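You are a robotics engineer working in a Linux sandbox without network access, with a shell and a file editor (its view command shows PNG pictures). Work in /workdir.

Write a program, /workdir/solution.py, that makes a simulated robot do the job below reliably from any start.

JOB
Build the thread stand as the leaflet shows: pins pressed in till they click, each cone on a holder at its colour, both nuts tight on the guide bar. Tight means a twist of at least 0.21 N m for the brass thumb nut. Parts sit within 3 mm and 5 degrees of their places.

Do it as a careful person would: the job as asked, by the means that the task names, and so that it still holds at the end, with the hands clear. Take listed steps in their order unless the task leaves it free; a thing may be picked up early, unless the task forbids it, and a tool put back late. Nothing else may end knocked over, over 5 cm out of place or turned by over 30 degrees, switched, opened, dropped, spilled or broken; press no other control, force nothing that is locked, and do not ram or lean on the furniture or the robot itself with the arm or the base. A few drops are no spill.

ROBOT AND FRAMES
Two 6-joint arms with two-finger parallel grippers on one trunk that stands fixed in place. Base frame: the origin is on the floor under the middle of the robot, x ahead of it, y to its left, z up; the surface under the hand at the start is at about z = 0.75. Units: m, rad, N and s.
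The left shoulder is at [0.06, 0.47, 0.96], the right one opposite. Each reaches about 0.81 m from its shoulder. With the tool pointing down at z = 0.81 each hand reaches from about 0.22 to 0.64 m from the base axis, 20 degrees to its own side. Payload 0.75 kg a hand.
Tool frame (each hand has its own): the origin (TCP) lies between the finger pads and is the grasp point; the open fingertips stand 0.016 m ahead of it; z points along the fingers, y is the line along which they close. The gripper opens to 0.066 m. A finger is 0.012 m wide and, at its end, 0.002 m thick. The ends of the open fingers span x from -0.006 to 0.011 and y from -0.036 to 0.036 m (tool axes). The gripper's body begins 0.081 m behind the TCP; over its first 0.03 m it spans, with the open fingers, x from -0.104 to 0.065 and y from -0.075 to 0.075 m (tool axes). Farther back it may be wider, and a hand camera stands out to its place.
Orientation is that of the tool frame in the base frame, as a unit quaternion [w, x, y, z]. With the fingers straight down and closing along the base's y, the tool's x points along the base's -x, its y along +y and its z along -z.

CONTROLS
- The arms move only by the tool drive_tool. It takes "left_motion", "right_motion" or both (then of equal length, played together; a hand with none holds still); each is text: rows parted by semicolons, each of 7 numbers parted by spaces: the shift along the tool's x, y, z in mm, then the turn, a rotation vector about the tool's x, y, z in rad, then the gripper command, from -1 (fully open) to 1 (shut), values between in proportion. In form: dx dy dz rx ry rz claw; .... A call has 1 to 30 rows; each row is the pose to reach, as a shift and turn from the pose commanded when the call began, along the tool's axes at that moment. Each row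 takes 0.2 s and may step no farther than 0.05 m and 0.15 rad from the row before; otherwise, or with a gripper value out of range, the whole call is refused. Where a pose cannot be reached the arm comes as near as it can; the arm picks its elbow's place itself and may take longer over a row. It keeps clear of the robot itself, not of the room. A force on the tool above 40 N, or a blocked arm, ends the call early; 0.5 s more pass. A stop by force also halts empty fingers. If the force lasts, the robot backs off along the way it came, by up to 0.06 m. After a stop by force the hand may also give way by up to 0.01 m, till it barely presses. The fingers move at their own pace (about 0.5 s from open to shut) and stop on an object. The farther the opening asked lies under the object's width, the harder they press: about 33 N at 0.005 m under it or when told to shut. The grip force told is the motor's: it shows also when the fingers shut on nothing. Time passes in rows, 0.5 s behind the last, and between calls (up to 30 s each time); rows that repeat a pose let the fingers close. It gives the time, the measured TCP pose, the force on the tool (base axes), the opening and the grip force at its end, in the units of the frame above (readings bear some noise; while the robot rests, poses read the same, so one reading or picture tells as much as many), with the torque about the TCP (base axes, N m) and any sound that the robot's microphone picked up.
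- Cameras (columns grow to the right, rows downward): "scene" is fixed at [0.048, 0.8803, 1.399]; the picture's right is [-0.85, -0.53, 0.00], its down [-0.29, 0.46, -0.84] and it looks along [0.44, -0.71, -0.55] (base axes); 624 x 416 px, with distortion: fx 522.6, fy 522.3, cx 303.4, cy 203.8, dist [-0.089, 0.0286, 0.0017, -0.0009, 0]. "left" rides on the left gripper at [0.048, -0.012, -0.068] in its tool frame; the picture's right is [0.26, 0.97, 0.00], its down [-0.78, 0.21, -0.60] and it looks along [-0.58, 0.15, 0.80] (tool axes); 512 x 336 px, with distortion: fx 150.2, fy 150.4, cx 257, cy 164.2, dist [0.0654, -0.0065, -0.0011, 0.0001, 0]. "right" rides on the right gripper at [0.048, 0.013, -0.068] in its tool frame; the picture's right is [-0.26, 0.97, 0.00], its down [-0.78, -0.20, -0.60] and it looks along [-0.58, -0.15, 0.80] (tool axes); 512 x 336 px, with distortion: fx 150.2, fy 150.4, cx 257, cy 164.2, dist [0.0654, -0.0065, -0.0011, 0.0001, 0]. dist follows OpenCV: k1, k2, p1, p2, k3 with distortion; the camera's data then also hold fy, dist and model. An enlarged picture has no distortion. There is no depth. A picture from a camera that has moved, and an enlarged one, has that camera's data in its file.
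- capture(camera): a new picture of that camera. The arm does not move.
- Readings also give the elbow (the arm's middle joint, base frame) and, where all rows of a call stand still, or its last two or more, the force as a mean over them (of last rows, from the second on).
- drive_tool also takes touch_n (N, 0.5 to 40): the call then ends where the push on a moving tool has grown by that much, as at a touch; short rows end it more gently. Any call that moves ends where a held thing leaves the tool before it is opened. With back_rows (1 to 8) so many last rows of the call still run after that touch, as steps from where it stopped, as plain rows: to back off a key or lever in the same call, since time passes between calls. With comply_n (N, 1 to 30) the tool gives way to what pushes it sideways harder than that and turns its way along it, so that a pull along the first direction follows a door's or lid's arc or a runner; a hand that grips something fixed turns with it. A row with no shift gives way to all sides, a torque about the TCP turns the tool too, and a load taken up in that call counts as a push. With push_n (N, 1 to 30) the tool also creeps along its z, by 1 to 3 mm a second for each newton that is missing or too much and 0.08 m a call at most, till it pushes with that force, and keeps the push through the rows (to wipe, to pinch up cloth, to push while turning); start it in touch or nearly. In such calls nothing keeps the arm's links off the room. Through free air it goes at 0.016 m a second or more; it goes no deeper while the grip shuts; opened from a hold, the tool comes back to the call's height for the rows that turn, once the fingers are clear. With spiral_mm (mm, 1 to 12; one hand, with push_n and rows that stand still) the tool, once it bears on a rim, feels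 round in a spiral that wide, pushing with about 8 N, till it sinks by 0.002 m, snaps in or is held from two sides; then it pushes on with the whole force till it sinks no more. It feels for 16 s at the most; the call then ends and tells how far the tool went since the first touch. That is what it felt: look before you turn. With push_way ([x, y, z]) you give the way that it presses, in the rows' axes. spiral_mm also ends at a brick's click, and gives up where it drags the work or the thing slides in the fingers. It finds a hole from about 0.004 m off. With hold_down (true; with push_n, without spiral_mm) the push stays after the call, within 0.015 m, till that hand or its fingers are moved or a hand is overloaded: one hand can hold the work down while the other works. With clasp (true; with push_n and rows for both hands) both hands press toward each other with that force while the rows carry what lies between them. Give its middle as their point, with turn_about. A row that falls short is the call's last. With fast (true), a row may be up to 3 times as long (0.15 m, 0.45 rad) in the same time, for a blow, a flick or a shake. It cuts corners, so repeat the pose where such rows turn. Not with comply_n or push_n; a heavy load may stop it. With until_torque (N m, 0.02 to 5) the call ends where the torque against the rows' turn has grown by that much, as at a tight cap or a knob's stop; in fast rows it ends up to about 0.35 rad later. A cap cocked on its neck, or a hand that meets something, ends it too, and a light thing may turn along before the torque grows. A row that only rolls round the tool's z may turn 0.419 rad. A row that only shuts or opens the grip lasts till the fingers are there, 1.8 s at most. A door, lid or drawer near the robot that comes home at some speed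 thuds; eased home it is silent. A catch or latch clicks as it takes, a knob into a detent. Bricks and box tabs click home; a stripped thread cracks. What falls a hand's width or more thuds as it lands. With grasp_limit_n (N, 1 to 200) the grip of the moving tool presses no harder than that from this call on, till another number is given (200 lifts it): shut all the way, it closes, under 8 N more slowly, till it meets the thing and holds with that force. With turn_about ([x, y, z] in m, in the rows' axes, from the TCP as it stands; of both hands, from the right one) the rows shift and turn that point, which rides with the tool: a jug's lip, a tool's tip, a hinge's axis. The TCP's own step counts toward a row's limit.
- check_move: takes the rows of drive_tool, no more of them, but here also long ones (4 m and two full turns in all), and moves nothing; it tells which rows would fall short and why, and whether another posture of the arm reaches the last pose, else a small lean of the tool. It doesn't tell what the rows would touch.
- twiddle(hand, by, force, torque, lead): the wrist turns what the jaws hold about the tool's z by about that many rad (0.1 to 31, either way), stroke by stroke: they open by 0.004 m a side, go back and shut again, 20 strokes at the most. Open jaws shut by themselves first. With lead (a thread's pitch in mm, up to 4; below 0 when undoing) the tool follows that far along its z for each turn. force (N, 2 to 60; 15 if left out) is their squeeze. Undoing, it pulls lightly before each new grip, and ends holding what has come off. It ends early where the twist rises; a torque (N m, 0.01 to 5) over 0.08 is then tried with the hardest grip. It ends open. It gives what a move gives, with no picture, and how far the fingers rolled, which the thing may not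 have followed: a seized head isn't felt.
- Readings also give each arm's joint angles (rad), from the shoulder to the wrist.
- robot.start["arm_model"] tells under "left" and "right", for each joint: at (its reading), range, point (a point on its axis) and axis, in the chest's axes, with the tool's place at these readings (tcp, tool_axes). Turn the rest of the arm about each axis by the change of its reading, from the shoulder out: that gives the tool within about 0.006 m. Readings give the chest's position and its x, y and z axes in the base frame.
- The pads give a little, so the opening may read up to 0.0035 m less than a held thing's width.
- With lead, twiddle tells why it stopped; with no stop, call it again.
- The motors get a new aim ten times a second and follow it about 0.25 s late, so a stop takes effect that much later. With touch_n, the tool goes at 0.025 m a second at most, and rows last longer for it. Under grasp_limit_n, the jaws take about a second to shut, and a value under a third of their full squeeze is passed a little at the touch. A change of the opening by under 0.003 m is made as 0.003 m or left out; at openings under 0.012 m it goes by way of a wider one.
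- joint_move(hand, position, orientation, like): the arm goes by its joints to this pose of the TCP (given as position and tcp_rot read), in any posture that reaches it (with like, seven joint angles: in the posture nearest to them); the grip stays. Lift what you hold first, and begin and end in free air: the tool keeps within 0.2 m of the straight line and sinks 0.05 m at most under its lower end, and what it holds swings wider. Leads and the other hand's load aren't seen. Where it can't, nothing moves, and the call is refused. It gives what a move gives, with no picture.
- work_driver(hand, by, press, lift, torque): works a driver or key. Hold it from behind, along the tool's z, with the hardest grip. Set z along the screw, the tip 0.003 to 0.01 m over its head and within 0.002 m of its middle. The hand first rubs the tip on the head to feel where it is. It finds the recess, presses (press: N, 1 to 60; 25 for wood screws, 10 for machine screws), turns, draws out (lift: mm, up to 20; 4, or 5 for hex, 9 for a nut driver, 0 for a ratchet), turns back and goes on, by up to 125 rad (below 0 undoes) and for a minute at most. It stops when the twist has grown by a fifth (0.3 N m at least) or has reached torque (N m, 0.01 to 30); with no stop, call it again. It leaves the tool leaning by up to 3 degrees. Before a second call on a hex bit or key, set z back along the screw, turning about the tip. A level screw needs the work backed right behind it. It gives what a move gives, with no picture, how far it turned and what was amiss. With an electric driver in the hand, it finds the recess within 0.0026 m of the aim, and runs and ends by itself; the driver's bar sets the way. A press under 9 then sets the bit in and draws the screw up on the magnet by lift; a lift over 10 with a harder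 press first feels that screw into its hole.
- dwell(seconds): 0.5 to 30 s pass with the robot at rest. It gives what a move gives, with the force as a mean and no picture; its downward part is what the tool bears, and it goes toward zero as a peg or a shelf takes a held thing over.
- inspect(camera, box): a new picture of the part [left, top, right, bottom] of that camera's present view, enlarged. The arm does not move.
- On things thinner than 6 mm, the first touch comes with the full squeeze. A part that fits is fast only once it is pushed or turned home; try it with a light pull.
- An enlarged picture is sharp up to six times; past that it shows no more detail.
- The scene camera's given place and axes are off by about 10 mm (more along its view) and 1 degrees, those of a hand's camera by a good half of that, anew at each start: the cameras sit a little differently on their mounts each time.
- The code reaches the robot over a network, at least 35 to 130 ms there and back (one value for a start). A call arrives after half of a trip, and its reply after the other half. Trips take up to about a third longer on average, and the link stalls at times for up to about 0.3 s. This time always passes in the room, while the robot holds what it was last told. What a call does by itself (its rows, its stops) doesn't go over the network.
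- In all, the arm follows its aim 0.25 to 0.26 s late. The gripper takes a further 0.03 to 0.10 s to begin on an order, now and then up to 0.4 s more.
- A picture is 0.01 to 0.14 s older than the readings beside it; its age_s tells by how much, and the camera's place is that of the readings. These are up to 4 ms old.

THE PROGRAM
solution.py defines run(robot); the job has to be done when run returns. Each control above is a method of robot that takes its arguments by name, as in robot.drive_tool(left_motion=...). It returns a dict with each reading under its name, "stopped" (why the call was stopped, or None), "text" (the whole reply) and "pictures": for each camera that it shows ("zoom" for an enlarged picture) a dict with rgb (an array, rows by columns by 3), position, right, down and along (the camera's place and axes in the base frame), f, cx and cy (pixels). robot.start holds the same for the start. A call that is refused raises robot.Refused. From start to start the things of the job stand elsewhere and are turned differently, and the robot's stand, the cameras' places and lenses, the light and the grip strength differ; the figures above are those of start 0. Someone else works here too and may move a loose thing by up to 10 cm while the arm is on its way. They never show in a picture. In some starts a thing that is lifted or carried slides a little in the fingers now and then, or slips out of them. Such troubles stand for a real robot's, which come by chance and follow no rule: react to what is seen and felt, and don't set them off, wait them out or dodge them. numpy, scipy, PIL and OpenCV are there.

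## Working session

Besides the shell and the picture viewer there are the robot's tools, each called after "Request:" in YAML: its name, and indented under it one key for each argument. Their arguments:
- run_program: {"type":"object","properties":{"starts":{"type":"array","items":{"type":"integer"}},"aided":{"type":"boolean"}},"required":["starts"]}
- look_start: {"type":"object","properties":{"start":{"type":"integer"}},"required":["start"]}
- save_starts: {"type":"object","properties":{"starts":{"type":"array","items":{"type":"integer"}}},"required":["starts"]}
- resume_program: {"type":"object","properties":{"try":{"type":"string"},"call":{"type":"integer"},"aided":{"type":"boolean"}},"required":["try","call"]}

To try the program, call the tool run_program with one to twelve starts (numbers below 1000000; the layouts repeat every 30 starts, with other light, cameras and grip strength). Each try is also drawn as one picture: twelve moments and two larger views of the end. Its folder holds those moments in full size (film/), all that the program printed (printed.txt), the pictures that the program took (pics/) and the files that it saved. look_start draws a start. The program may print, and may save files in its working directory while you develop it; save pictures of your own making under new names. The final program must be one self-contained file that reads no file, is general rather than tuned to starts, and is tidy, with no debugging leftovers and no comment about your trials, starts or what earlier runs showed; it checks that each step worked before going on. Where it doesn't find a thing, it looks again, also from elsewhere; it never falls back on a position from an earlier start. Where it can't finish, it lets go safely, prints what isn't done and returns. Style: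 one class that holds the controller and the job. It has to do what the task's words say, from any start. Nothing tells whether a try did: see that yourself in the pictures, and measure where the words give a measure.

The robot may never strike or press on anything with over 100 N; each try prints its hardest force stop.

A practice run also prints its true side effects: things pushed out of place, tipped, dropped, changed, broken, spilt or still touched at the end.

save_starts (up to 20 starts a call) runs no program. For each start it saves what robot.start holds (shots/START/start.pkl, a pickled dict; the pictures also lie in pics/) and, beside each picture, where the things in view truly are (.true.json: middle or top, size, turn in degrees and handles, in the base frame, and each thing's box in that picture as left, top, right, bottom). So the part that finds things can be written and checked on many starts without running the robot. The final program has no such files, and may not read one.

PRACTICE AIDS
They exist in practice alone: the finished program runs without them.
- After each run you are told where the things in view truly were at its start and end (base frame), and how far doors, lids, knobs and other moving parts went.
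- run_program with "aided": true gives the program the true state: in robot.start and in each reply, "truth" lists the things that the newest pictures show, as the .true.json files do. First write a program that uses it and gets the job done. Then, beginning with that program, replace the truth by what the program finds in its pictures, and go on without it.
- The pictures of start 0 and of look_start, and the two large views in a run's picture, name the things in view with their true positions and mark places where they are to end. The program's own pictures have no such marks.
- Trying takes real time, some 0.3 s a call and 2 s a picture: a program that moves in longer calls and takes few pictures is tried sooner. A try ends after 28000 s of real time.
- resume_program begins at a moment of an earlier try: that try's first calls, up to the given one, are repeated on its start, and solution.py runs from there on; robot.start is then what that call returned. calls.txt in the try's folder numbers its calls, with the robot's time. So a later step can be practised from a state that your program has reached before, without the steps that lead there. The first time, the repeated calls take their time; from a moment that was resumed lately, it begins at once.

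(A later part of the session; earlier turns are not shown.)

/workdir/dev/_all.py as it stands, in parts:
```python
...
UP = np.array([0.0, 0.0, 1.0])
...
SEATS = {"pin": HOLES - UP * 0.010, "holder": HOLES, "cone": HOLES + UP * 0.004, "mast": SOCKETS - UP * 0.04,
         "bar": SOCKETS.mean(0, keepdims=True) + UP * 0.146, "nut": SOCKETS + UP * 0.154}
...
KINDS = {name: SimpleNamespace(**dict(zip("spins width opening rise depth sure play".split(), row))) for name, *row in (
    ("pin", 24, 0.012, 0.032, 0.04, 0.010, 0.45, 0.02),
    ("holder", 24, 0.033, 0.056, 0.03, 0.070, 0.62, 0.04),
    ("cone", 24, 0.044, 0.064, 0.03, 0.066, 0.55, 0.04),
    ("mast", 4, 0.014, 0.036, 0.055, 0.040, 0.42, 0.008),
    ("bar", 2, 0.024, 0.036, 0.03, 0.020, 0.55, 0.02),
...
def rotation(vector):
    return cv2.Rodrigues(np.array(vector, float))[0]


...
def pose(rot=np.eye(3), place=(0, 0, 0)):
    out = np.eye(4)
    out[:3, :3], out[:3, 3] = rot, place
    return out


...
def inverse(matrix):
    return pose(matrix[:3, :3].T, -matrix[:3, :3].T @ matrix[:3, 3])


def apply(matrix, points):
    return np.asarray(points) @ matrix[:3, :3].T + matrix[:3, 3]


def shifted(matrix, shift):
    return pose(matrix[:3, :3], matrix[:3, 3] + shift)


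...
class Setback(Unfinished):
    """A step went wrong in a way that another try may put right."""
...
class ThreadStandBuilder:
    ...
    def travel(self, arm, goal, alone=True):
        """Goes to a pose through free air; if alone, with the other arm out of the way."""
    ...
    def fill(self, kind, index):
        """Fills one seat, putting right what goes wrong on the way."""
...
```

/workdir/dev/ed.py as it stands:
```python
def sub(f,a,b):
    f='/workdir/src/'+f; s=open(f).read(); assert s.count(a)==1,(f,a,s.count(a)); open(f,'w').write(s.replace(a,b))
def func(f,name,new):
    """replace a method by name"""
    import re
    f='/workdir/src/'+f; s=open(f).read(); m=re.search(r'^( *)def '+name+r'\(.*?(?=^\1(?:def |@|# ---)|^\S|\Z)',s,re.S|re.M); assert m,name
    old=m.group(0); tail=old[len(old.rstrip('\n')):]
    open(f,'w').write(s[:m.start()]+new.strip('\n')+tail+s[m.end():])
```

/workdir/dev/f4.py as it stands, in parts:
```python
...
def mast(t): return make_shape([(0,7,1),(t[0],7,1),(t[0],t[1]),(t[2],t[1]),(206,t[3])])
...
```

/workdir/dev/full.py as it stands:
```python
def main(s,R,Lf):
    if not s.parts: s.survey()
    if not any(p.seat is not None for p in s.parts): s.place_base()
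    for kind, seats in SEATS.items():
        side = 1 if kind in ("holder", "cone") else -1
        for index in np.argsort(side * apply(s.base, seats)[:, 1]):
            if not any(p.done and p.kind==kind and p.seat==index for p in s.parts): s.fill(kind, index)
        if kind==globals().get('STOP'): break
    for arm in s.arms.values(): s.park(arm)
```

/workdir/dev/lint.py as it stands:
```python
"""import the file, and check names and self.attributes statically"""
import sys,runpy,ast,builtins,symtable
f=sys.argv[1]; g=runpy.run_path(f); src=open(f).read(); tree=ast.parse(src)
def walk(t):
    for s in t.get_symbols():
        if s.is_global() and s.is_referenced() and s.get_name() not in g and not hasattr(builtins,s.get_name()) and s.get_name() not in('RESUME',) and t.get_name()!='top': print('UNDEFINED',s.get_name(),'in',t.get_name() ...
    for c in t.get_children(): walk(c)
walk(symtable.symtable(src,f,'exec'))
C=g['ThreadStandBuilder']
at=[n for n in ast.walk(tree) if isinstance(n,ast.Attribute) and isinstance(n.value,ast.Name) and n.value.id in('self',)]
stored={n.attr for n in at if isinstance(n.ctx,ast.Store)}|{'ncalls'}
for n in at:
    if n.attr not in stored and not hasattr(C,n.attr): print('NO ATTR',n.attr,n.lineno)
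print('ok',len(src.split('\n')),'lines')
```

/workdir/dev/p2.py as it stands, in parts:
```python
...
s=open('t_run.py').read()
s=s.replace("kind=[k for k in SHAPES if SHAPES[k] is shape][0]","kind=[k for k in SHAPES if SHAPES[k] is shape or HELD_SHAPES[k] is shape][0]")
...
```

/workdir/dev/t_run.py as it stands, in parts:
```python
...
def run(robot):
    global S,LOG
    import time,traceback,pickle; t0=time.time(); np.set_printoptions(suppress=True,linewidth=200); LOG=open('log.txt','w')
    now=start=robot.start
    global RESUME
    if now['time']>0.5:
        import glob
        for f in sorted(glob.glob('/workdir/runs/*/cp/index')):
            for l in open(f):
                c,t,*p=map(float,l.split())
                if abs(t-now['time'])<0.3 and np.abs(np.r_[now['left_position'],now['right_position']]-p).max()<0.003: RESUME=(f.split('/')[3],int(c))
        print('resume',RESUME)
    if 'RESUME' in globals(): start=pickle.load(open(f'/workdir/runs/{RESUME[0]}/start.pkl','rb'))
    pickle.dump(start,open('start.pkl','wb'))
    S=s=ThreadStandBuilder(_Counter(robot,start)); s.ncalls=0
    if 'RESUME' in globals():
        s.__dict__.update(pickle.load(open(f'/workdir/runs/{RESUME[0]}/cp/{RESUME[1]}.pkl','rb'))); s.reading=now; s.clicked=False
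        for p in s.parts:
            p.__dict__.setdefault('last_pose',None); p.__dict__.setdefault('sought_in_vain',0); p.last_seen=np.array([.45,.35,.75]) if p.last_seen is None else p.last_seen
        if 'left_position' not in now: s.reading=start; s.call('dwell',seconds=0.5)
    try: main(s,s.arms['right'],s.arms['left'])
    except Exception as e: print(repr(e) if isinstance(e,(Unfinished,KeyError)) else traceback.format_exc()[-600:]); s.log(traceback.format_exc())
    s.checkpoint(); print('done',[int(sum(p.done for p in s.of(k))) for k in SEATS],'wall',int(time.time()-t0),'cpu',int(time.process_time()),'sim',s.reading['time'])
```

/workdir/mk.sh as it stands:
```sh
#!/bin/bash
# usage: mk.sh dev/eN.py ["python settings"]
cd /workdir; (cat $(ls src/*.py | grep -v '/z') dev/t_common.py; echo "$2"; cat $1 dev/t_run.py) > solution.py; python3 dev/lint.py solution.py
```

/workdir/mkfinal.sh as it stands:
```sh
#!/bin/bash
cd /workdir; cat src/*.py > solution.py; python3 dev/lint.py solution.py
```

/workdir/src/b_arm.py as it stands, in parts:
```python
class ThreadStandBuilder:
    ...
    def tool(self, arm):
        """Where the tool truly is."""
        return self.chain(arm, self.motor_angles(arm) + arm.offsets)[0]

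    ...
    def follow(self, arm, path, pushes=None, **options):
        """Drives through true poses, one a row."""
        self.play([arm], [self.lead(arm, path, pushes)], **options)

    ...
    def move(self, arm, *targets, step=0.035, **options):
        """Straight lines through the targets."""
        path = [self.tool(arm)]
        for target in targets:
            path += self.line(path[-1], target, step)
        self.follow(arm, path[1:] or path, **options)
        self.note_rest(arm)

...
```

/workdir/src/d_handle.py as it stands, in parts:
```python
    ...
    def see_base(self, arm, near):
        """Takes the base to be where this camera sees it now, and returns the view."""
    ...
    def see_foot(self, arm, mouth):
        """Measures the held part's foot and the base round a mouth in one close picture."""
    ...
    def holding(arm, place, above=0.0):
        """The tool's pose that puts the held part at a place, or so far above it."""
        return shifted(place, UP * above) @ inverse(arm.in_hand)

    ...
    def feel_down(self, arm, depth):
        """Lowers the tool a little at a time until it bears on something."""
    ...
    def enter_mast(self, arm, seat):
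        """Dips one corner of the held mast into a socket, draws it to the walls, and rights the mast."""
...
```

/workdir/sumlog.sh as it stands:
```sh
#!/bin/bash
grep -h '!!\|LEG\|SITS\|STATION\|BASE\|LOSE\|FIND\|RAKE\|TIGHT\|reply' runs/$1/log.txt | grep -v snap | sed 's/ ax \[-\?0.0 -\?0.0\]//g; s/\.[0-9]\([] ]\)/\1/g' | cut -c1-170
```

```bash
cd /workdir && sed -n 321,326p runs/073_start338/calls.txt | cut -c1-100; grep '^325 ' runs/073_start338/cp/index; sed -i "s/if abs(t-now\['time'\])<0.3 and/if abs(t-now['time'])<1.5 and/" dev/t_run.py; ./mk.sh dev/full.py "STOP='holder'"
```

```text
321 477.3 s drive_tool
322 478.7 s drive_tool
323 480.1 s drive_tool
324 480.3 s capture
325 480.5 s inspect
326 484.8 s drive_tool
325 480.1 0.3477 -0.0996 0.8379 0.3642 -0.4235 1.0768
ok 2490 lines
```

Request:
resume_program:
  try: "073_start338"
  call: 325

```text
start 338: the program ran to its end; ended at 537 s after 43 calls; force stops 0; side effects: none; picture: runs/078_start338/film.png
truly, at the start (base frame, m): thread stand base middle [0.461, -0.054, 0.778], turned 84.0 degrees; cone holder middle [0.34, 0.175, 0.779], turned -90.0 degrees; red thread cone middle [0.51, 0.372, 0.803], turned 111.0 degrees; cone holder middle [0.42, 0.175, 0.779], turned -90.0 degrees; yellow thread cone middle [0.34, 0.265, 0.811], turned -90.0 degrees; cone holder middle [0.5, 0.175, 0.779], turned -90.0 degrees; green thread cone middle [0.598, 0.264, 0.811], turned -168.0 degrees; cone holder middle [0.58, 0.175, 0.779], turned -90.0 degrees; blue thread cone middle [0.42, 0.265, 0.811], turned -90.0 degrees; square mast middle [0.429, -0.473, 0.861], turned -82.0 degrees; square mast middle [0.438, -0.537, 0.861], turned -82.0 degrees; thread guide bar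 middle [0.315, -0.425, 0.772], turned -82.0 degrees; spool pin middle [0.401, -0.279, 0.8], turned -82.0 degrees; spool pin middle [0.407, -0.324, 0.8], turned -82.0 degrees; spool pin middle [0.414, -0.368, 0.8], turned -82.0 degrees; spool pin middle [0.42, -0.413, 0.8], turned -82.0 degrees
truly, at the end (base frame, m): thread stand base middle [0.345, -0.07, 0.778], turned 91.0 degrees; cone holder middle [0.36, -0.177, 0.787], turned 5.0 degrees; red thread cone middle [0.51, 0.372, 0.803], turned 111.0 degrees; cone holder middle [0.355, 0.039, 0.787], turned -58.0 degrees; yellow thread cone middle [0.34, 0.265, 0.811], turned -90.0 degrees; cone holder middle [0.357, -0.033, 0.787], turned -104.0 degrees; green thread cone middle [0.598, 0.264, 0.811], turned -168.0 degrees; cone holder middle [0.359, -0.105, 0.787], turned -168.0 degrees; blue thread cone middle [0.42, 0.265, 0.811], turned -90.0 degrees; square mast middle [0.428, -0.473, 0.861], turned -82.0 degrees; square mast middle [0.438, -0.537, 0.861], turned -82.0 degrees; thread guide bar middle [0.314, -0.426, 0.772], turned -82.0 degrees; spool pin middle [0.355, 0.039, 0.796], turned 33.0 degrees; spool pin middle [0.357, -0.033, 0.796], turned 36.0 degrees; spool pin middle [0.359, -0.105, 0.796], turned 65.0 degrees; spool pin middle [0.36, -0.177, 0.796], turned 164.0 degrees
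resume ('073_start338', 325)
done [4, 4, 0, 0, 0, 0] wall 80 cpu 3 sim 537.1
```

```bash
cd /workdir && ./mk.sh dev/full.py; tail -5 runs/073_start345/cp/index; grep -c . runs/073_start345/calls.txt; ./sumlog.sh 073_start345 | tail -32 | cut -c1-110
```

```text
ok 2490 lines
958 1329.3 0.3093 0.2432 1.0254 0.3674 -0.4097 1.079
1121 1539.5 0.3126 0.2329 1.0629 0.3664 -0.41 1.0804
1258 1670.3 0.313 0.2347 1.0262 0.3664 -0.41 1.0804
1280 1696.2 0.3582 0.4332 1.0781 0.3031 -0.0466 1.0285
1371 1841.5 0.3575 0.4343 1.0793 0.3695 -0.4106 1.0822
1371
1431 c1010    reply drive_tool ['stopped in row 12 (left hand): the torque grew by the amount asked; the comma
1442 c1021   TIGHT 0.04 -2.47
1451 c1029    reply drive_tool ['stopped in row 3 (left hand): the torque grew by the amount asked; the comman
1462 c1042   TIGHT 0.02 -2.44
1469 c1049    reply drive_tool ['stopped in row 3 (left hand): the torque grew by the amount asked; the comman
1478 c1059   TIGHT -0.11 -2.43
1484 c1064    reply drive_tool ['stopped in row 3 (left hand): the torque grew by the amount asked; the comman
1493 c1075   TIGHT 0.05 -2.40
1500 c1082    reply drive_tool ['stopped in row 3 (left hand): the torque grew by the amount asked; the comman
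1511 c1093   TIGHT 0.06 -2.40
1516 c1098    reply drive_tool ['stopped in row 2 (left hand): the torque grew by the amount asked; the comman
1526 c1109   TIGHT 0.06 -2.40
1533 c1116    reply drive_tool ['stopped in row 3 (left hand): the torque grew by the amount asked; the comman
1537 c1119 !! Setback a nut does not come tight on the bar
1550 c1130    reply drive_tool ['stopped in row 2 (left hand): the torque grew by the amount asked; the comman
1561 c1143   TIGHT -0.05 -2.43
1568 c1149    reply drive_tool ['stopped in row 3 (left hand): the torque grew by the amount asked; the comman
1581 c1163   TIGHT 0.05 -2.35
1588 c1170    reply drive_tool ['stopped in row 3 (left hand): the torque grew by the amount asked; the comman
1598 c1182   TIGHT 0.05 -2.35
1605 c1189    reply drive_tool ['stopped in row 2 (left hand): the torque grew by the amount asked; the comman
1616 c1202   TIGHT -0.09 -2.29
1622 c1207    reply drive_tool ['stopped in row 2 (left hand): the torque grew by the amount asked; the comman
1633 c1220   TIGHT -0.12 -2.30
1641 c1227    reply drive_tool ['stopped in row 2 (left hand): the torque grew by the amount asked; the comman
1652 c1240   TIGHT -0 -2.29
1658 c1245    reply drive_tool ['stopped in row 2 (left hand): the torque grew by the amount asked; the comman
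1664 c1253   TIGHT 0.36 -2.66
1670 c1260  LEG nut [309 -259 758] yaw -90 cost 4 right grasp 21 [45 -0 0] to 1 [310 -51 960] ax [0 -0] yaw 89
1812 c1342   TIGHT 0.06 -2.49
1819 c1350    reply drive_tool ['stopped in row 2 (right hand): the torque grew by the amount asked; the comma
1832 c1365   TIGHT 0.36 -2.34
```

Request:
resume_program:
  try: "073_start345"
  call: 958

```text
start 345: the program ran to its end; ended at 1641 s after 205 calls; force stops 0; side effects: none; picture: runs/079_start345/film.png
truly, at the start (base frame, m): thread stand base middle [0.363, 0.137, 0.778], turned -74.0 degrees; cone holder middle [0.24, 0.375, 0.779], turned -90.0 degrees; red thread cone middle [0.279, 0.569, 0.803], turned 6.0 degrees; cone holder middle [0.32, 0.375, 0.779], turned -90.0 degrees; yellow thread cone middle [0.24, 0.465, 0.811], turned -90.0 degrees; cone holder middle [0.4, 0.375, 0.779], turned -90.0 degrees; green thread cone middle [0.467, 0.562, 0.803], turned 11.0 degrees; cone holder middle [0.48, 0.375, 0.779], turned -90.0 degrees; blue thread cone middle [0.32, 0.465, 0.811], turned -90.0 degrees; square mast middle [0.359, -0.303, 0.861], turned -90.0 degrees; square mast middle [0.359, -0.367, 0.861], turned -90.0 degrees; thread guide bar middle [0.252, -0.239, 0.772], turned -90.0 degrees; spool pin middle [0.358, -0.107, 0.8], turned -90.0 degrees; spool pin middle [0.358, -0.152, 0.8], turned -90.0 degrees; spool pin middle [0.358, -0.197, 0.8], turned -90.0 degrees; spool pin middle [0.359, -0.242, 0.8], turned -90.0 degrees
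truly, at the end (base frame, m): thread stand base middle [0.259, 0.089, 0.778], turned -90.0 degrees; cone holder middle [0.246, 0.197, 0.787], turned -115.0 degrees; red thread cone middle [0.247, 0.196, 0.823], turned -73.0 degrees; cone holder middle [0.246, 0.125, 0.787], turned -68.0 degrees; yellow thread cone middle [0.245, 0.126, 0.823], turned -150.0 degrees; cone holder middle [0.245, 0.053, 0.787], turned -125.0 degrees; green thread cone middle [0.244, 0.053, 0.823], turned -67.0 degrees; cone holder middle [0.246, -0.019, 0.787], turned -130.0 degrees; blue thread cone middle [0.246, -0.02, 0.823], turned -166.0 degrees; square mast middle [0.305, 0.224, 0.869], turned 90.0 degrees; square mast middle [0.305, -0.046, 0.869], turned 179.0 degrees; thread guide bar middle [0.306, 0.089, 0.956], turned 90.0 degrees; brass thumb nut middle [0.305, 0.224, 0.968], turned -119.0 degrees; brass thumb nut middle [0.305, -0.047, 0.968], turned -49.0 degrees; thread cone board middle [0.36, 0.42, 0.754], turned -90.0 degrees; mast board middle [0.309, -0.239, 0.768], turned -90.0 degrees
resume ('073_start345', 958)
done [4, 4, 4, 2, 1, 2] wall 747 cpu 6 sim 1640.5
```

```bash
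cd /workdir && grep -n 'foot\|FELT\|LEG\|SITS\|!!' runs/076_start339/log.txt | cut -c1-110 | head -70
```

```text
2:712 c512  LEG mast [367.7 -482.8 758.0] ax [0.0 0.0] yaw -91 cost 4.2 right grasp 124 [89 30 0] to 0 [341.1 
16:740 c526      foot [7.1 10.1 37.5]
18:751 c536   FELT [350.7 107.0 930.0] F [5 7 11] gap 0.0132
22:752 c539      foot [9.5 5.0 6.5]
26:755 c543      foot [7.1 6.0 2.1]
29:758 c546      foot [0.4 -2.1 1.2]
33:760 c549      foot [7.7 7.4 35.0]
35:770 c559   FELT [346.5 105.7 929.8] F [4 5 9] gap 0.0132
39:772 c562      foot [8.3 3.4 8.2]
43:774 c566      foot [4.0 5.4 4.5]
46:778 c569      foot [-2.2 -3.4 1.4]
50:780 c572      foot [5.4 5.2 37.5]
52:790 c582   FELT [346.9 109.6 929.7] F [6 7 9] gap 0.0132
56:792 c585      foot [12.4 9.7 7.8]
60:794 c589      foot [9.5 11.7 2.8]
63:797 c592      foot [0.8 1.6 1.4]
67:800 c595      foot [7.2 5.7 37.2]
69:811 c606   FELT [347.4 109.5 929.5] F [3 4 11] gap 0.0132
73:812 c609      foot [11.8 8.4 8.4]
77:815 c613      foot [9.8 3.5 3.4]
80:818 c616      foot [1.4 -8.6 0.6]
84:820 c619      foot [8.8 3.8 36.3]
86:830 c629   FELT [345.6 110.7 929.1] F [4 3 8] gap 0.0132
90:832 c632      foot [9.5 8.2 9.7]
94:834 c636      foot [5.7 7.6 3.0]
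97:838 c639      foot [-0.3 1.3 -2.3]
106:847 c647   SITS mast True [-0.4 -0.6 -0.9] ax [-0.4 0.4] yaw 180
108:847 c648  LEG mast [368.8 -418.8 758.0] ax [0.0 0.0] yaw -91 cost 3.1 right grasp 137 [-1 15 0] to 1 [340.
122:868 c661      foot [7.5 6.1 34.6]
124:878 c671   FELT [349.5 -165.1 940.6] F [0 1 12] gap 0.0132
128:880 c674      foot [8.2 7.4 9.5]
132:882 c678      foot [5.5 6.3 2.9]
135:885 c681      foot [0.3 1.4 -1.5]
144:895 c689   SITS mast True [-1.2 -0.1 -1.2] ax [0.0 -0.1] yaw 179
```

```bash
cd /workdir && grep -H 'LEG mast.*grasp 124' runs/06[4-9]*/log.txt runs/07*/log.txt | cut -c6-150; sed -n '/def follow/,/def move/p' src/b_arm.py
```

```text
065_start223/log.txt:534 c397  LEG mast [387.1 -498.4 758.0] ax [0.0 0.0] yaw -93 cost 4.3 right grasp 124 [87 30 0] to 0 [351.9 95.7 766.4] ax [
065_start232/log.txt:577 c436  LEG mast [448.8 -502.8 758.0] ax [0.0 0.0] yaw -91 cost 4.2 right grasp 124 [-91 30 0] to 0 [379.8 69.7 765.8] ax 
065_start244/log.txt:606 c447  LEG mast [349.1 -431.6 758.0] ax [0.0 0.0] yaw -83 cost 4.1 right grasp 124 [-83 30 0] to 0 [328.9 100.9 765.8] ax
065_start267/log.txt:559 c421  LEG mast [422.0 -477.0 758.0] ax [0.0 0.0] yaw -90 cost 4.7 right grasp 124 [-90 30 0] to 0 [381.4 76.9 766.6] ax 
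065_start267/log.txt:692 c546  LEG mast [497.4 -216.9 748.3] ax [0.0 0.0] yaw 96 cost 4.4 right grasp 124 [6 30 -0] to 0 [381.4 76.9 766.6] ax [-
067_start267/log.txt:559 c421  LEG mast [422.0 -477.0 758.0] ax [0.0 0.0] yaw -90 cost 4.7 right grasp 124 [-90 30 0] to 0 [381.4 76.9 766.6] ax 
068_start303/log.txt:740 c509  LEG mast [439.1 -479.1 758.0] ax [0.0 0.0] yaw -89 cost 4.2 right grasp 124 [-89 30 0] to 0 [389.6 68.7 767.3] ax 
073_start339/log.txt:712 c512  LEG mast [367.7 -482.8 758.0] ax [0.0 0.0] yaw -91 cost 4.2 right grasp 124 [89 30 0] to 0 [341.1 99.0 765.8] ax [
073_start340/log.txt:766 c540  LEG mast [431.7 -480.7 758.0] ax [0.0 0.0] yaw -92 cost 4.3 right grasp 124 [-92 30 0] to 0 [386.9 70.4 766.0] ax 
073_start342/log.txt:652 c496  LEG mast [397.2 -480.2 758.0] ax [0.0 0.0] yaw -94 cost 4.8 right grasp 124 [-94 30 0] to 0 [380.5 70.1 766.7] ax 
076_start339/log.txt:712 c512  LEG mast [367.7 -482.8 758.0] ax [0.0 0.0] yaw -91 cost 4.2 right grasp 124 [89 30 0] to 0 [341.1 99.0 765.8] ax [
    def follow(self, arm, path, pushes=None, **options):
        """Drives through true poses, one a row."""
        self.play([arm], [self.lead(arm, path, pushes)], **options)

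    @staticmethod
    def line(start, target, step):
        turn = np.linalg.norm(rotvec(inverse(start) @ target))
        count = int(np.ceil(max(np.linalg.norm(target[:3, 3] - start[:3, 3]) / step, turn / 0.1) - 1e-3))
        return [blend(start, target, t) for t in eased(count + (count > 1))]

    def move(self, arm, *targets, step=0.035, **options):
```

```bash
cd /workdir/dev && python3 - <<'E'
from ed import *
func('d_handle.py','enter_mast','''    def enter_mast(self, arm, seat):
        """Dips one corner of the held mast into a socket, draws it to the walls, and rights the mast."""
        mouth, offset, lean = seat[:3, 3] + UP * KINDS["mast"].depth, np.zeros(3), 7
        towards = np.sign(apply(inverse(self.base @ pose(place=mouth)), arm.points[1])) * [1, 1, 0]

        def leaning(degrees, short, z):
            rot = rotation(np.cross(UP, towards) * np.radians(degrees))
            foot = mouth + offset + towards * (0.0073 - short / 1000) + UP * z / 1000 - rot @ (towards * 0.007)
            return self.holding(arm, self.base @ pose(rot @ seat[:3, :3], foot))

        def sunk(degrees):
            return leaning(degrees, 0, 0)[2, 3] - self.tool(arm)[2, 3]

        self.travel(arm, leaning(0, 7, 36))
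        self.see_base(arm, apply(self.base, mouth))
        for offset, sooner in zip(towards * np.array([[0, 0, 0], [0, 0, 0], [2, 2, 0], [2, -2, 0], [-2, 2, 0]]) / 1000, SOONER):
            self.see_foot(arm, mouth)
            self.move(arm, leaning(0, 7, 30))
            self.feel_down(arm, 0.06)
            arm.in_hand = arm.in_hand @ pose(place=UP * (leaning(0, 7, 0) - self.tool(arm))[2, 3])
            self.move(arm, leaning(0, 7, 8), leaning(lean, 10, 8))
            self.see_foot(arm, mouth)
            self.move(arm, leaning(lean, 10, 6))
            self.follow(arm, [leaning(lean, 2.5 + 2 * z, z) for z in (3.5, 3, 2.5, 2)])
            self.see_foot(arm, mouth)
            dip = (*np.arange(1, -2.6, -0.5), -3.5, -4.5, -5.5, -6)
            self.follow(arm, [leaning(lean, max(2.5 + 2 * z, -2.4), max(z - sooner, -6)) for z in dip])
            self.see_foot(arm, mouth)
            if sunk(lean) > 0.0012:
                self.follow(arm, [leaning(lean * (1 - t), 2 * t - 1.7, -6 - 6 * t) for t in np.linspace(0.1, 1, 10)])
                if sunk(0) > 0.007:
                    return
            self.move(arm, shifted(self.tool(arm), UP * 0.02), leaning(0, 7, 36))
        raise Setback("a mast does not go into its socket")
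''')
E
cd ..; cat > dev/m1.py <<'E'
def main(s,R,Lf):
    for index in np.argsort(-apply(s.base, SEATS['mast'])[:, 1])[:1]: s.fill('mast', index)
E
./mk.sh dev/m1.py "    pass
SOONER=(3,3,3,3,3)" ; for r in 339 340 342; do awk '{printf "%s ",$1}' runs/073_start$r/cp/index; echo; done; sed -n '/def lead/,/def follow/p' src/b_arm.py
```

```text
ok 2484 lines
35 65 95 125 159 194 207 225 248 272 294 306 322 345 374 395 414 432 459 486 512 789 829 855 872 893 1003 1023 1137 
35 143 177 188 223 236 272 282 319 364 390 414 436 462 488 514 540 582 622 647 668 799 814 834 955 
35 65 104 116 155 169 205 217 265 279 303 328 350 374 389 414 441 468 496 538 578 617 641 736 756 859 
    def lead(self, arm, path, pushes=None):
        """The poses to command for a path of true poses, leading each joint by its sag and friction."""
        if arm.aim is None:
            self.guess_aim(arm)
        angles, sense, steps = self.motor_angles(arm), arm.sense, []
        for target, push in zip(path, np.zeros(len(path)) if pushes is None else pushes):
            step = self.nearest(arm, target, angles) - angles
            sense = np.clip(sense + step / 0.001, -1, 1)
            angles = angles + step
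            steps.append(self.chain(arm, angles - self.lag(arm, angles, sense, push))[0])
        arm.sense = sense
        return steps

    def play(self, arms, aims, **options):
        """Commands a list of poses to each of the arms, in step."""
        queue = list(zip(*aims))
        while queue:
            rows = [np.zeros((len(arms), 6))]
            while queue and len(rows) <= 30:
                row = np.array([to_twist(inverse(arm.aim) @ aim) for arm, aim in zip(arms, queue[0])])
                if len(rows) > 1 and np.linalg.norm(row[:, 3:], axis=1).max() > 2.8:
                    break
                parts = np.ceil((np.linalg.norm((row - rows[-1]).reshape(-1, 2, 3), axis=2) / [0.049, 0.145]).max())
                rows.append(rows[-1] + (row - rows[-1]) / max(parts, 1))
                if parts <= 1:
                    queue.pop(0)
            motions = {}
            for arm, twists in zip(arms, np.swapaxes(rows[1:], 0, 1)):
                motions.update(self.rows(arm, twists))
                arm.aim = arm.aim @ from_twist(twists[-1])
            reply = self.call("drive_tool", **motions, **options)
            if reply["stopped"] or "out of reach" in reply["text"]:
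                for arm in arms:
                    arm.aim = None
                raise Setback(f"a move was cut short: {reply['stopped'] or 'out of reach'}")
            for arm in arms:
                if arm.held is not None and not self.grips(arm, arm.held.kind):
                    raise Setback(f"the {arm.held.kind} has slipped from the fingers")

    def follow(self, arm, path, pushes=None, **options):
```

Request:
resume_program:
  try: "073_start339"
  call: 510

```text
start 339: the program ran to its end; ended at 770 s after 44 calls; force stops 0; side effects: none; picture: runs/080_start339/film.png
truly, at the start (base frame, m): thread stand base middle [0.433, -0.018, 0.778], turned -67.0 degrees; cone holder middle [0.29, 0.225, 0.779], turned -90.0 degrees; red thread cone middle [0.479, 0.436, 0.803], turned 170.0 degrees; cone holder middle [0.37, 0.225, 0.779], turned -90.0 degrees; yellow thread cone middle [0.29, 0.315, 0.811], turned -90.0 degrees; cone holder middle [0.45, 0.225, 0.779], turned -90.0 degrees; green thread cone middle [0.562, 0.321, 0.811], turned -179.0 degrees; cone holder middle [0.53, 0.225, 0.779], turned -90.0 degrees; blue thread cone middle [0.304, 0.416, 0.803], turned 127.0 degrees; square mast middle [0.375, -0.424, 0.861], turned -90.0 degrees; square mast middle [0.375, -0.488, 0.861], turned -90.0 degrees; thread guide bar middle [0.269, -0.36, 0.772], turned -90.0 degrees; spool pin middle [0.375, -0.228, 0.8], turned -90.0 degrees; spool pin middle [0.375, -0.273, 0.8], turned -90.0 degrees; spool pin middle [0.375, -0.318, 0.8], turned -90.0 degrees; spool pin middle [0.375, -0.363, 0.8], turned -90.0 degrees
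truly, at the end (base frame, m): thread stand base middle [0.296, -0.036, 0.778], turned -90.0 degrees; cone holder middle [0.283, 0.072, 0.787], turned 132.0 degrees; red thread cone middle [0.283, 0.072, 0.823], turned 110.0 degrees; cone holder middle [0.283, 0.0, 0.787], turned -105.0 degrees; yellow thread cone middle [0.283, 0.0, 0.823], turned -123.0 degrees; cone holder middle [0.283, -0.072, 0.787], turned -128.0 degrees; green thread cone middle [0.283, -0.073, 0.823], turned 67.0 degrees; blue thread cone middle [0.284, -0.146, 0.823], turned 170.0 degrees; square mast middle [0.375, -0.424, 0.861], turned -90.0 degrees; square mast middle [0.343, 0.099, 0.869], turned -90.0 degrees; thread guide bar middle [0.269, -0.36, 0.772], turned -90.0 degrees; brass thumb nut middle [0.322, -0.31, 0.766], turned -90.0 degrees; brass thumb nut middle [0.334, -0.416, 0.766], turned 88.0 degrees; thread cone board middle [0.407, 0.27, 0.754], turned -90.0 degrees; thread stand leaflet middle [0.749, 0.16, 0.883], turned -99.0 degrees
resume ('076_start339', 512)
done [4, 4, 4, 1, 0, 0] wall 100 cpu 2 sim 769.6
```

```bash
cd /workdir && grep 'foot\|LEG\|SITS\|!!' runs/080_start339/log.txt | cut -c1-70 | tr -s ' ' | paste -sd' ' | sed 's/[0-9]* c[0-9]* foot//g'
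```

```text
712 c512 LEG mast [367.7 -482.8 758.0] ax [0.0 0.0] yaw -91 cost 4.2   [3.5 9.2 34.5]  [10.3 4.1 6.0]  [6.8 6.5 2.4]  [0.1 1.4 -2.3] 770 c556 SITS mast True [-0.9 0.0 0.4] ax [0.3 -0.0] yaw 179
```

Request:
resume_program:
  try: "073_start340"
  call: 538

```text
start 340: the program ran to its end; ended at 826 s after 43 calls; force stops 0; side effects: none; picture: runs/081_start340/film.png
truly, at the start (base frame, m): thread stand base middle [0.509, -0.06, 0.778], turned -106.0 degrees; cone holder middle [0.34, 0.175, 0.779], turned -90.0 degrees; red thread cone middle [0.49, 0.377, 0.803], turned -101.0 degrees; cone holder middle [0.42, 0.175, 0.779], turned -90.0 degrees; yellow thread cone middle [0.34, 0.265, 0.811], turned -90.0 degrees; cone holder middle [0.5, 0.175, 0.779], turned -90.0 degrees; green thread cone middle [0.604, 0.265, 0.811], turned -120.0 degrees; cone holder middle [0.58, 0.175, 0.779], turned -90.0 degrees; blue thread cone middle [0.42, 0.265, 0.811], turned -90.0 degrees; square mast middle [0.432, -0.482, 0.861], turned -92.0 degrees; square mast middle [0.43, -0.546, 0.861], turned -92.0 degrees; thread guide bar middle [0.329, -0.414, 0.772], turned -92.0 degrees; spool pin middle [0.441, -0.286, 0.8], turned -92.0 degrees; spool pin middle [0.439, -0.331, 0.8], turned -92.0 degrees; spool pin middle [0.437, -0.376, 0.8], turned -92.0 degrees; spool pin middle [0.435, -0.421, 0.8], turned -92.0 degrees
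truly, at the end (base frame, m): thread stand base middle [0.344, -0.064, 0.778], turned -90.0 degrees; cone holder middle [0.331, -0.172, 0.787], turned -9.0 degrees; red thread cone middle [0.331, 0.043, 0.823], turned -147.0 degrees; cone holder middle [0.331, 0.044, 0.787], turned -121.0 degrees; yellow thread cone middle [0.331, -0.029, 0.823], turned -152.0 degrees; cone holder middle [0.332, -0.029, 0.787], turned -119.0 degrees; green thread cone middle [0.331, -0.101, 0.823], turned -165.0 degrees; cone holder middle [0.331, -0.1, 0.787], turned -168.0 degrees; blue thread cone middle [0.331, -0.172, 0.823], turned 77.0 degrees; square mast middle [0.392, 0.071, 0.869], turned 90.0 degrees; square mast middle [0.43, -0.546, 0.861], turned -92.0 degrees; thread guide bar middle [0.329, -0.414, 0.772], turned -92.0 degrees; spool pin middle [0.331, 0.044, 0.796], turned -120.0 degrees; brass thumb nut middle [0.384, -0.366, 0.766], turned -92.0 degrees; brass thumb nut middle [0.376, -0.49, 0.766], turned 5.0 degrees; thread cone board middle [0.46, 0.22, 0.754], turned -90.0 degrees
resume ('073_start340', 540)
done [4, 4, 4, 1, 0, 0] wall 100 cpu 2 sim 825.5
```

Request:
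resume_program:
  try: "073_start342"
  call: 494

```text
start 342: the program ran to its end; ended at 715 s after 46 calls; force stops 1, the hardest at 40 N; side effects: none; picture: runs/082_start342/film.png
truly, at the start (base frame, m): thread stand base middle [0.509, -0.058, 0.778], turned -76.0 degrees; cone holder middle [0.34, 0.175, 0.779], turned -90.0 degrees; red thread cone middle [0.579, 0.402, 0.803], turned 161.0 degrees; cone holder middle [0.42, 0.175, 0.779], turned -90.0 degrees; yellow thread cone middle [0.34, 0.265, 0.811], turned -90.0 degrees; cone holder middle [0.524, 0.169, 0.779], turned -68.0 degrees; green thread cone middle [0.625, 0.309, 0.808], turned -88.0 degrees; cone holder middle [0.628, 0.17, 0.778], turned -158.0 degrees; blue thread cone middle [0.46, 0.346, 0.803], turned -110.0 degrees; square mast middle [0.411, -0.477, 0.861], turned -94.0 degrees; square mast middle [0.406, -0.541, 0.861], turned -94.0 degrees; thread guide bar middle [0.31, -0.406, 0.772], turned -94.0 degrees; spool pin middle [0.424, -0.281, 0.8], turned -94.0 degrees; spool pin middle [0.421, -0.326, 0.8], turned -94.0 degrees; spool pin middle [0.418, -0.371, 0.8], turned -94.0 degrees; spool pin middle [0.415, -0.416, 0.8], turned -94.0 degrees
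truly, at the end (base frame, m): thread stand base middle [0.37, -0.066, 0.778], turned -77.0 degrees; cone holder middle [0.382, -0.174, 0.787], turned 2.0 degrees; red thread cone middle [0.333, 0.038, 0.823], turned 115.0 degrees; cone holder middle [0.35, -0.034, 0.787], turned -90.0 degrees; yellow thread cone middle [0.348, -0.034, 0.823], turned -89.0 degrees; cone holder middle [0.366, -0.104, 0.787], turned -67.0 degrees; green thread cone middle [0.367, -0.105, 0.823], turned -175.0 degrees; cone holder middle [0.333, 0.036, 0.787], turned 71.0 degrees; blue thread cone middle [0.382, -0.173, 0.823], turned -82.0 degrees; square mast middle [0.386, 0.076, 0.869], turned 103.0 degrees; square mast middle [0.406, -0.541, 0.861], turned -94.0 degrees; thread guide bar middle [0.31, -0.406, 0.772], turned -94.0 degrees; spool pin middle [0.334, 0.036, 0.796], turned -127.0 degrees; spool pin middle [0.35, -0.034, 0.796], turned -126.0 degrees; brass thumb nut middle [0.366, -0.36, 0.766], turned -94.0 degrees; brass thumb nut middle [0.352, -0.416, 0.766], turned 82.0 degrees
resume ('073_start342', 496)
done [4, 4, 4, 1, 0, 0] wall 104 cpu 3 sim 714.5
```

```bash
cd /workdir && for r in 073_start340 081_start340 073_start342 082_start342; do echo $r; sed -n '/LEG mast/,/SITS mast/{p;/SITS mast/q}' runs/$r/log.txt | grep 'foot\|LEG\|SITS\|!!' | cut -c1-70 | tr -s ' ' | paste -sd' ' | sed 's/[0-9]* c[0-9]* foot//g'; done
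```

```text
073_start340
766 c540 LEG mast [431.7 -480.7 758.0] ax [0.0 0.0] yaw -92 cost 4.3   [7.6 7.5 37.0]  [6.6 4.5 6.2]  [7.5 5.7 2.3]  [0.3 1.7 -2.3] 820 c582 SITS mast True [-2.0 -0.2 -0.5] ax [0.1 0.1] yaw 180
081_start340
766 c540 LEG mast [431.7 -480.7 758.0] ax [0.0 0.0] yaw -92 cost 4.3   [8.4 8.1 40.0]  [7.2 6.1 5.8]  [6.7 6.0 1.6]  [0.2 1.3 -1.9] 826 c583 SITS mast True [-0.1 -0.0 0.2] ax [0.0 0.0] yaw -180
073_start342
652 c496 LEG mast [397.2 -480.2 758.0] ax [0.0 0.0] yaw -94 cost 4.8   [2.3 2.2 34.8]  [4.8 6.3 6.7]  [3.1 7.6 2.8]  [0.8 -0.2 -3.2] 708 c538 SITS mast True [-0.6 -0.2 0.8] ax [-0.0 -0.0] yaw 179
082_start342
652 c496 LEG mast [397.2 -480.2 758.0] ax [0.0 0.0] yaw -94 cost 4.8   [3.6 5.3 33.6]  [7.1 6.3 6.4]  [4.8 7.4 3.3]  [0.1 1.6 -2.1] 714 c542 SITS mast True [-0.3 -0.2 0.1] ax [-0.2 -0.1] yaw 180
```

```bash
cd /workdir; grep -B4 -A4 '!!' runs/082_start342/log.txt | cut -c1-150
```

```text
(no output)
```

```bash
cd /workdir/dev && python3 - <<'E'
from ed import *
func('d_handle.py','enter_mast','''    def enter_mast(self, arm, seat):
        """Dips one corner of the held mast into a socket, draws it to the walls, and rights the mast.

        The tries differ in their aim, and in how many mm ahead of that draw the mast is pressed down.
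        """
        mouth, offset = seat[:3, 3] + UP * KINDS["mast"].depth, np.zeros(3)
        towards = np.sign(apply(inverse(self.base @ pose(place=mouth)), arm.points[1])) * [1, 1, 0]

        def leaning(degrees, short, z):
            rot = rotation(np.cross(UP, towards) * np.radians(degrees))
            foot = mouth + offset + towards * (0.0073 - short / 1000) + UP * z / 1000 - rot @ (towards * 0.007)
            return self.holding(arm, self.base @ pose(rot @ seat[:3, :3], foot))

        def sunk(degrees):
            return leaning(degrees, 0, 0)[2, 3] - self.tool(arm)[2, 3]

        self.travel(arm, leaning(0, 7, 36))
        self.see_base(arm, apply(self.base, mouth))
        for x, y, ahead in ((0, 0, 3), (0, 0, 0), (2, 2, 3), (-2, -2, 0), (2, -2, 3), (-2, 2, 3)):
            offset = towards * (x, y, 0) / 1000
            self.see_foot(arm, mouth)
            self.move(arm, leaning(0, 7, 30))
            self.feel_down(arm, 0.06)
            arm.in_hand = arm.in_hand @ pose(place=UP * (leaning(0, 7, 0) - self.tool(arm))[2, 3])
            self.move(arm, leaning(0, 7, 8), leaning(7, 10, 8))
            self.see_foot(arm, mouth)
            self.move(arm, leaning(7, 10, 6))
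            self.follow(arm, [leaning(7, 2.5 + 2 * z, z) for z in (3.5, 3, 2.5, 2)])
            self.see_foot(arm, mouth)
            dip = (*np.arange(1, -2.6, -0.5), -3.5, -4.5, -5.5, -6)
            self.follow(arm, [leaning(7, max(2.5 + 2 * z, -2.4), max(z - ahead, -6)) for z in dip])
            self.see_foot(arm, mouth)
            if sunk(7) > 0.0012:
                self.follow(arm, [leaning(7 * (1 - t), 2 * t - 1.7, -6 - 6 * t) for t in np.linspace(0.1, 1, 10)])
                if sunk(0) > 0.007:
                    return
            self.move(arm, shifted(self.tool(arm), UP * 0.02), leaning(0, 7, 36))
        raise Setback("a mast does not go into its socket")
''')
E
cd ..; cp -r src old/src_2400; ./mkfinal.sh; cat dev/lint.py; grep -n 'open(\|pickle\|print(' solution.py; grep -n '#' solution.py | grep -v -- '-----' | cut -c1-150
```

```text
ok 2386 lines
"""import the file, and check names and self.attributes statically"""
import sys,runpy,ast,builtins,symtable
f=sys.argv[1]; g=runpy.run_path(f); src=open(f).read(); tree=ast.parse(src)
def walk(t):
    for s in t.get_symbols():
        if s.is_global() and s.is_referenced() and s.get_name() not in g and not hasattr(builtins,s.get_name()) and s.get_name() not in('RESUME',) and t.get_name()!='top': print('UNDEFINED',s.get_name(),'in',t.get_name())
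    for c in t.get_children(): walk(c)
walk(symtable.symtable(src,f,'exec'))
C=g['ThreadStandBuilder']
at=[n for n in ast.walk(tree) if isinstance(n,ast.Attribute) and isinstance(n.value,ast.Name) and n.value.id in('self',)]
stored={n.attr for n in at if isinstance(n.ctx,ast.Store)}|{'ncalls'}
for n in at:
    if n.attr not in stored and not hasattr(C,n.attr): print('NO ATTR',n.attr,n.lineno)
print('ok',len(src.split('\n')),'lines')
2381:        print(f"The thread stand is built. The nuts were tightened with {twists} N m at the wrist.")
2383:        print(f"Stopped: {trouble}. Not fitted: {builder.left_undone()}.")
23:# The twist to be read at the wrist for a tight nut: 0.21 N m, and a margin for the joint's friction.
24:# Below FREE, a nut still runs freely.
27:# The arms: readings of the six real joints, and how far each trails its aim
28:# (rad per N m of weight; rad of friction; rad of friction per N m).
35:# Corners of a finger in the tool's frame (mm), y counted from its gripping face.
39:# The stand's base, in its own frame: x along it, z up from the table.
45:# Where the foot of each part is to end, in the base's frame and in the leaflet's order.
49:# Ways to hold each kind of part, the best first: the height above its foot in mm, the lean of the fingers
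50:# from its axis in degrees and, for a hold with the fingertips, how many mm the tool stays back.
51:# ROLLS are sideways leans that a hold may have besides. SHIFTS are further holds that only serve to
52:# turn a fallen part over, and TURNS the tilts at which it is let go on the table meanwhile.
69:# spins: in how many turns a part is the same; width: what the fingers hold; opening: their gap round it;
70:# rise: the lift that frees it; depth: how far it slides into its seat; sure: the share of its edges
71:# that a picture of it shows at least; play: how far it may turn between the pads.
81:# Level offsets that cover a widening disc evenly, for seeking a hole.
348:# The rubber holder squashes between the fingers, which close along its y.
610:# Log ratios of red and of blue to green, against white.
618:# What flat things look like from above: colour, weight, middle and half sizes of a patch in mm.
625:# Where the parts on the right-hand board are delivered, in mm in the board's frame.
629:# The tilts from upright, in degrees, at which a part may rest.
632:# The long parts: length, half width and half thickness.
1712:            # The pin's top shows between the fingers, and tells how far it has slid in them.
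1994:            # A mast that jams half way in slides home by itself once it is let go.
2312:            # Once it is in the hand, the bar hides the base from the camera.
2316:            # With a mast in the hand, the camera may look past the base.
```

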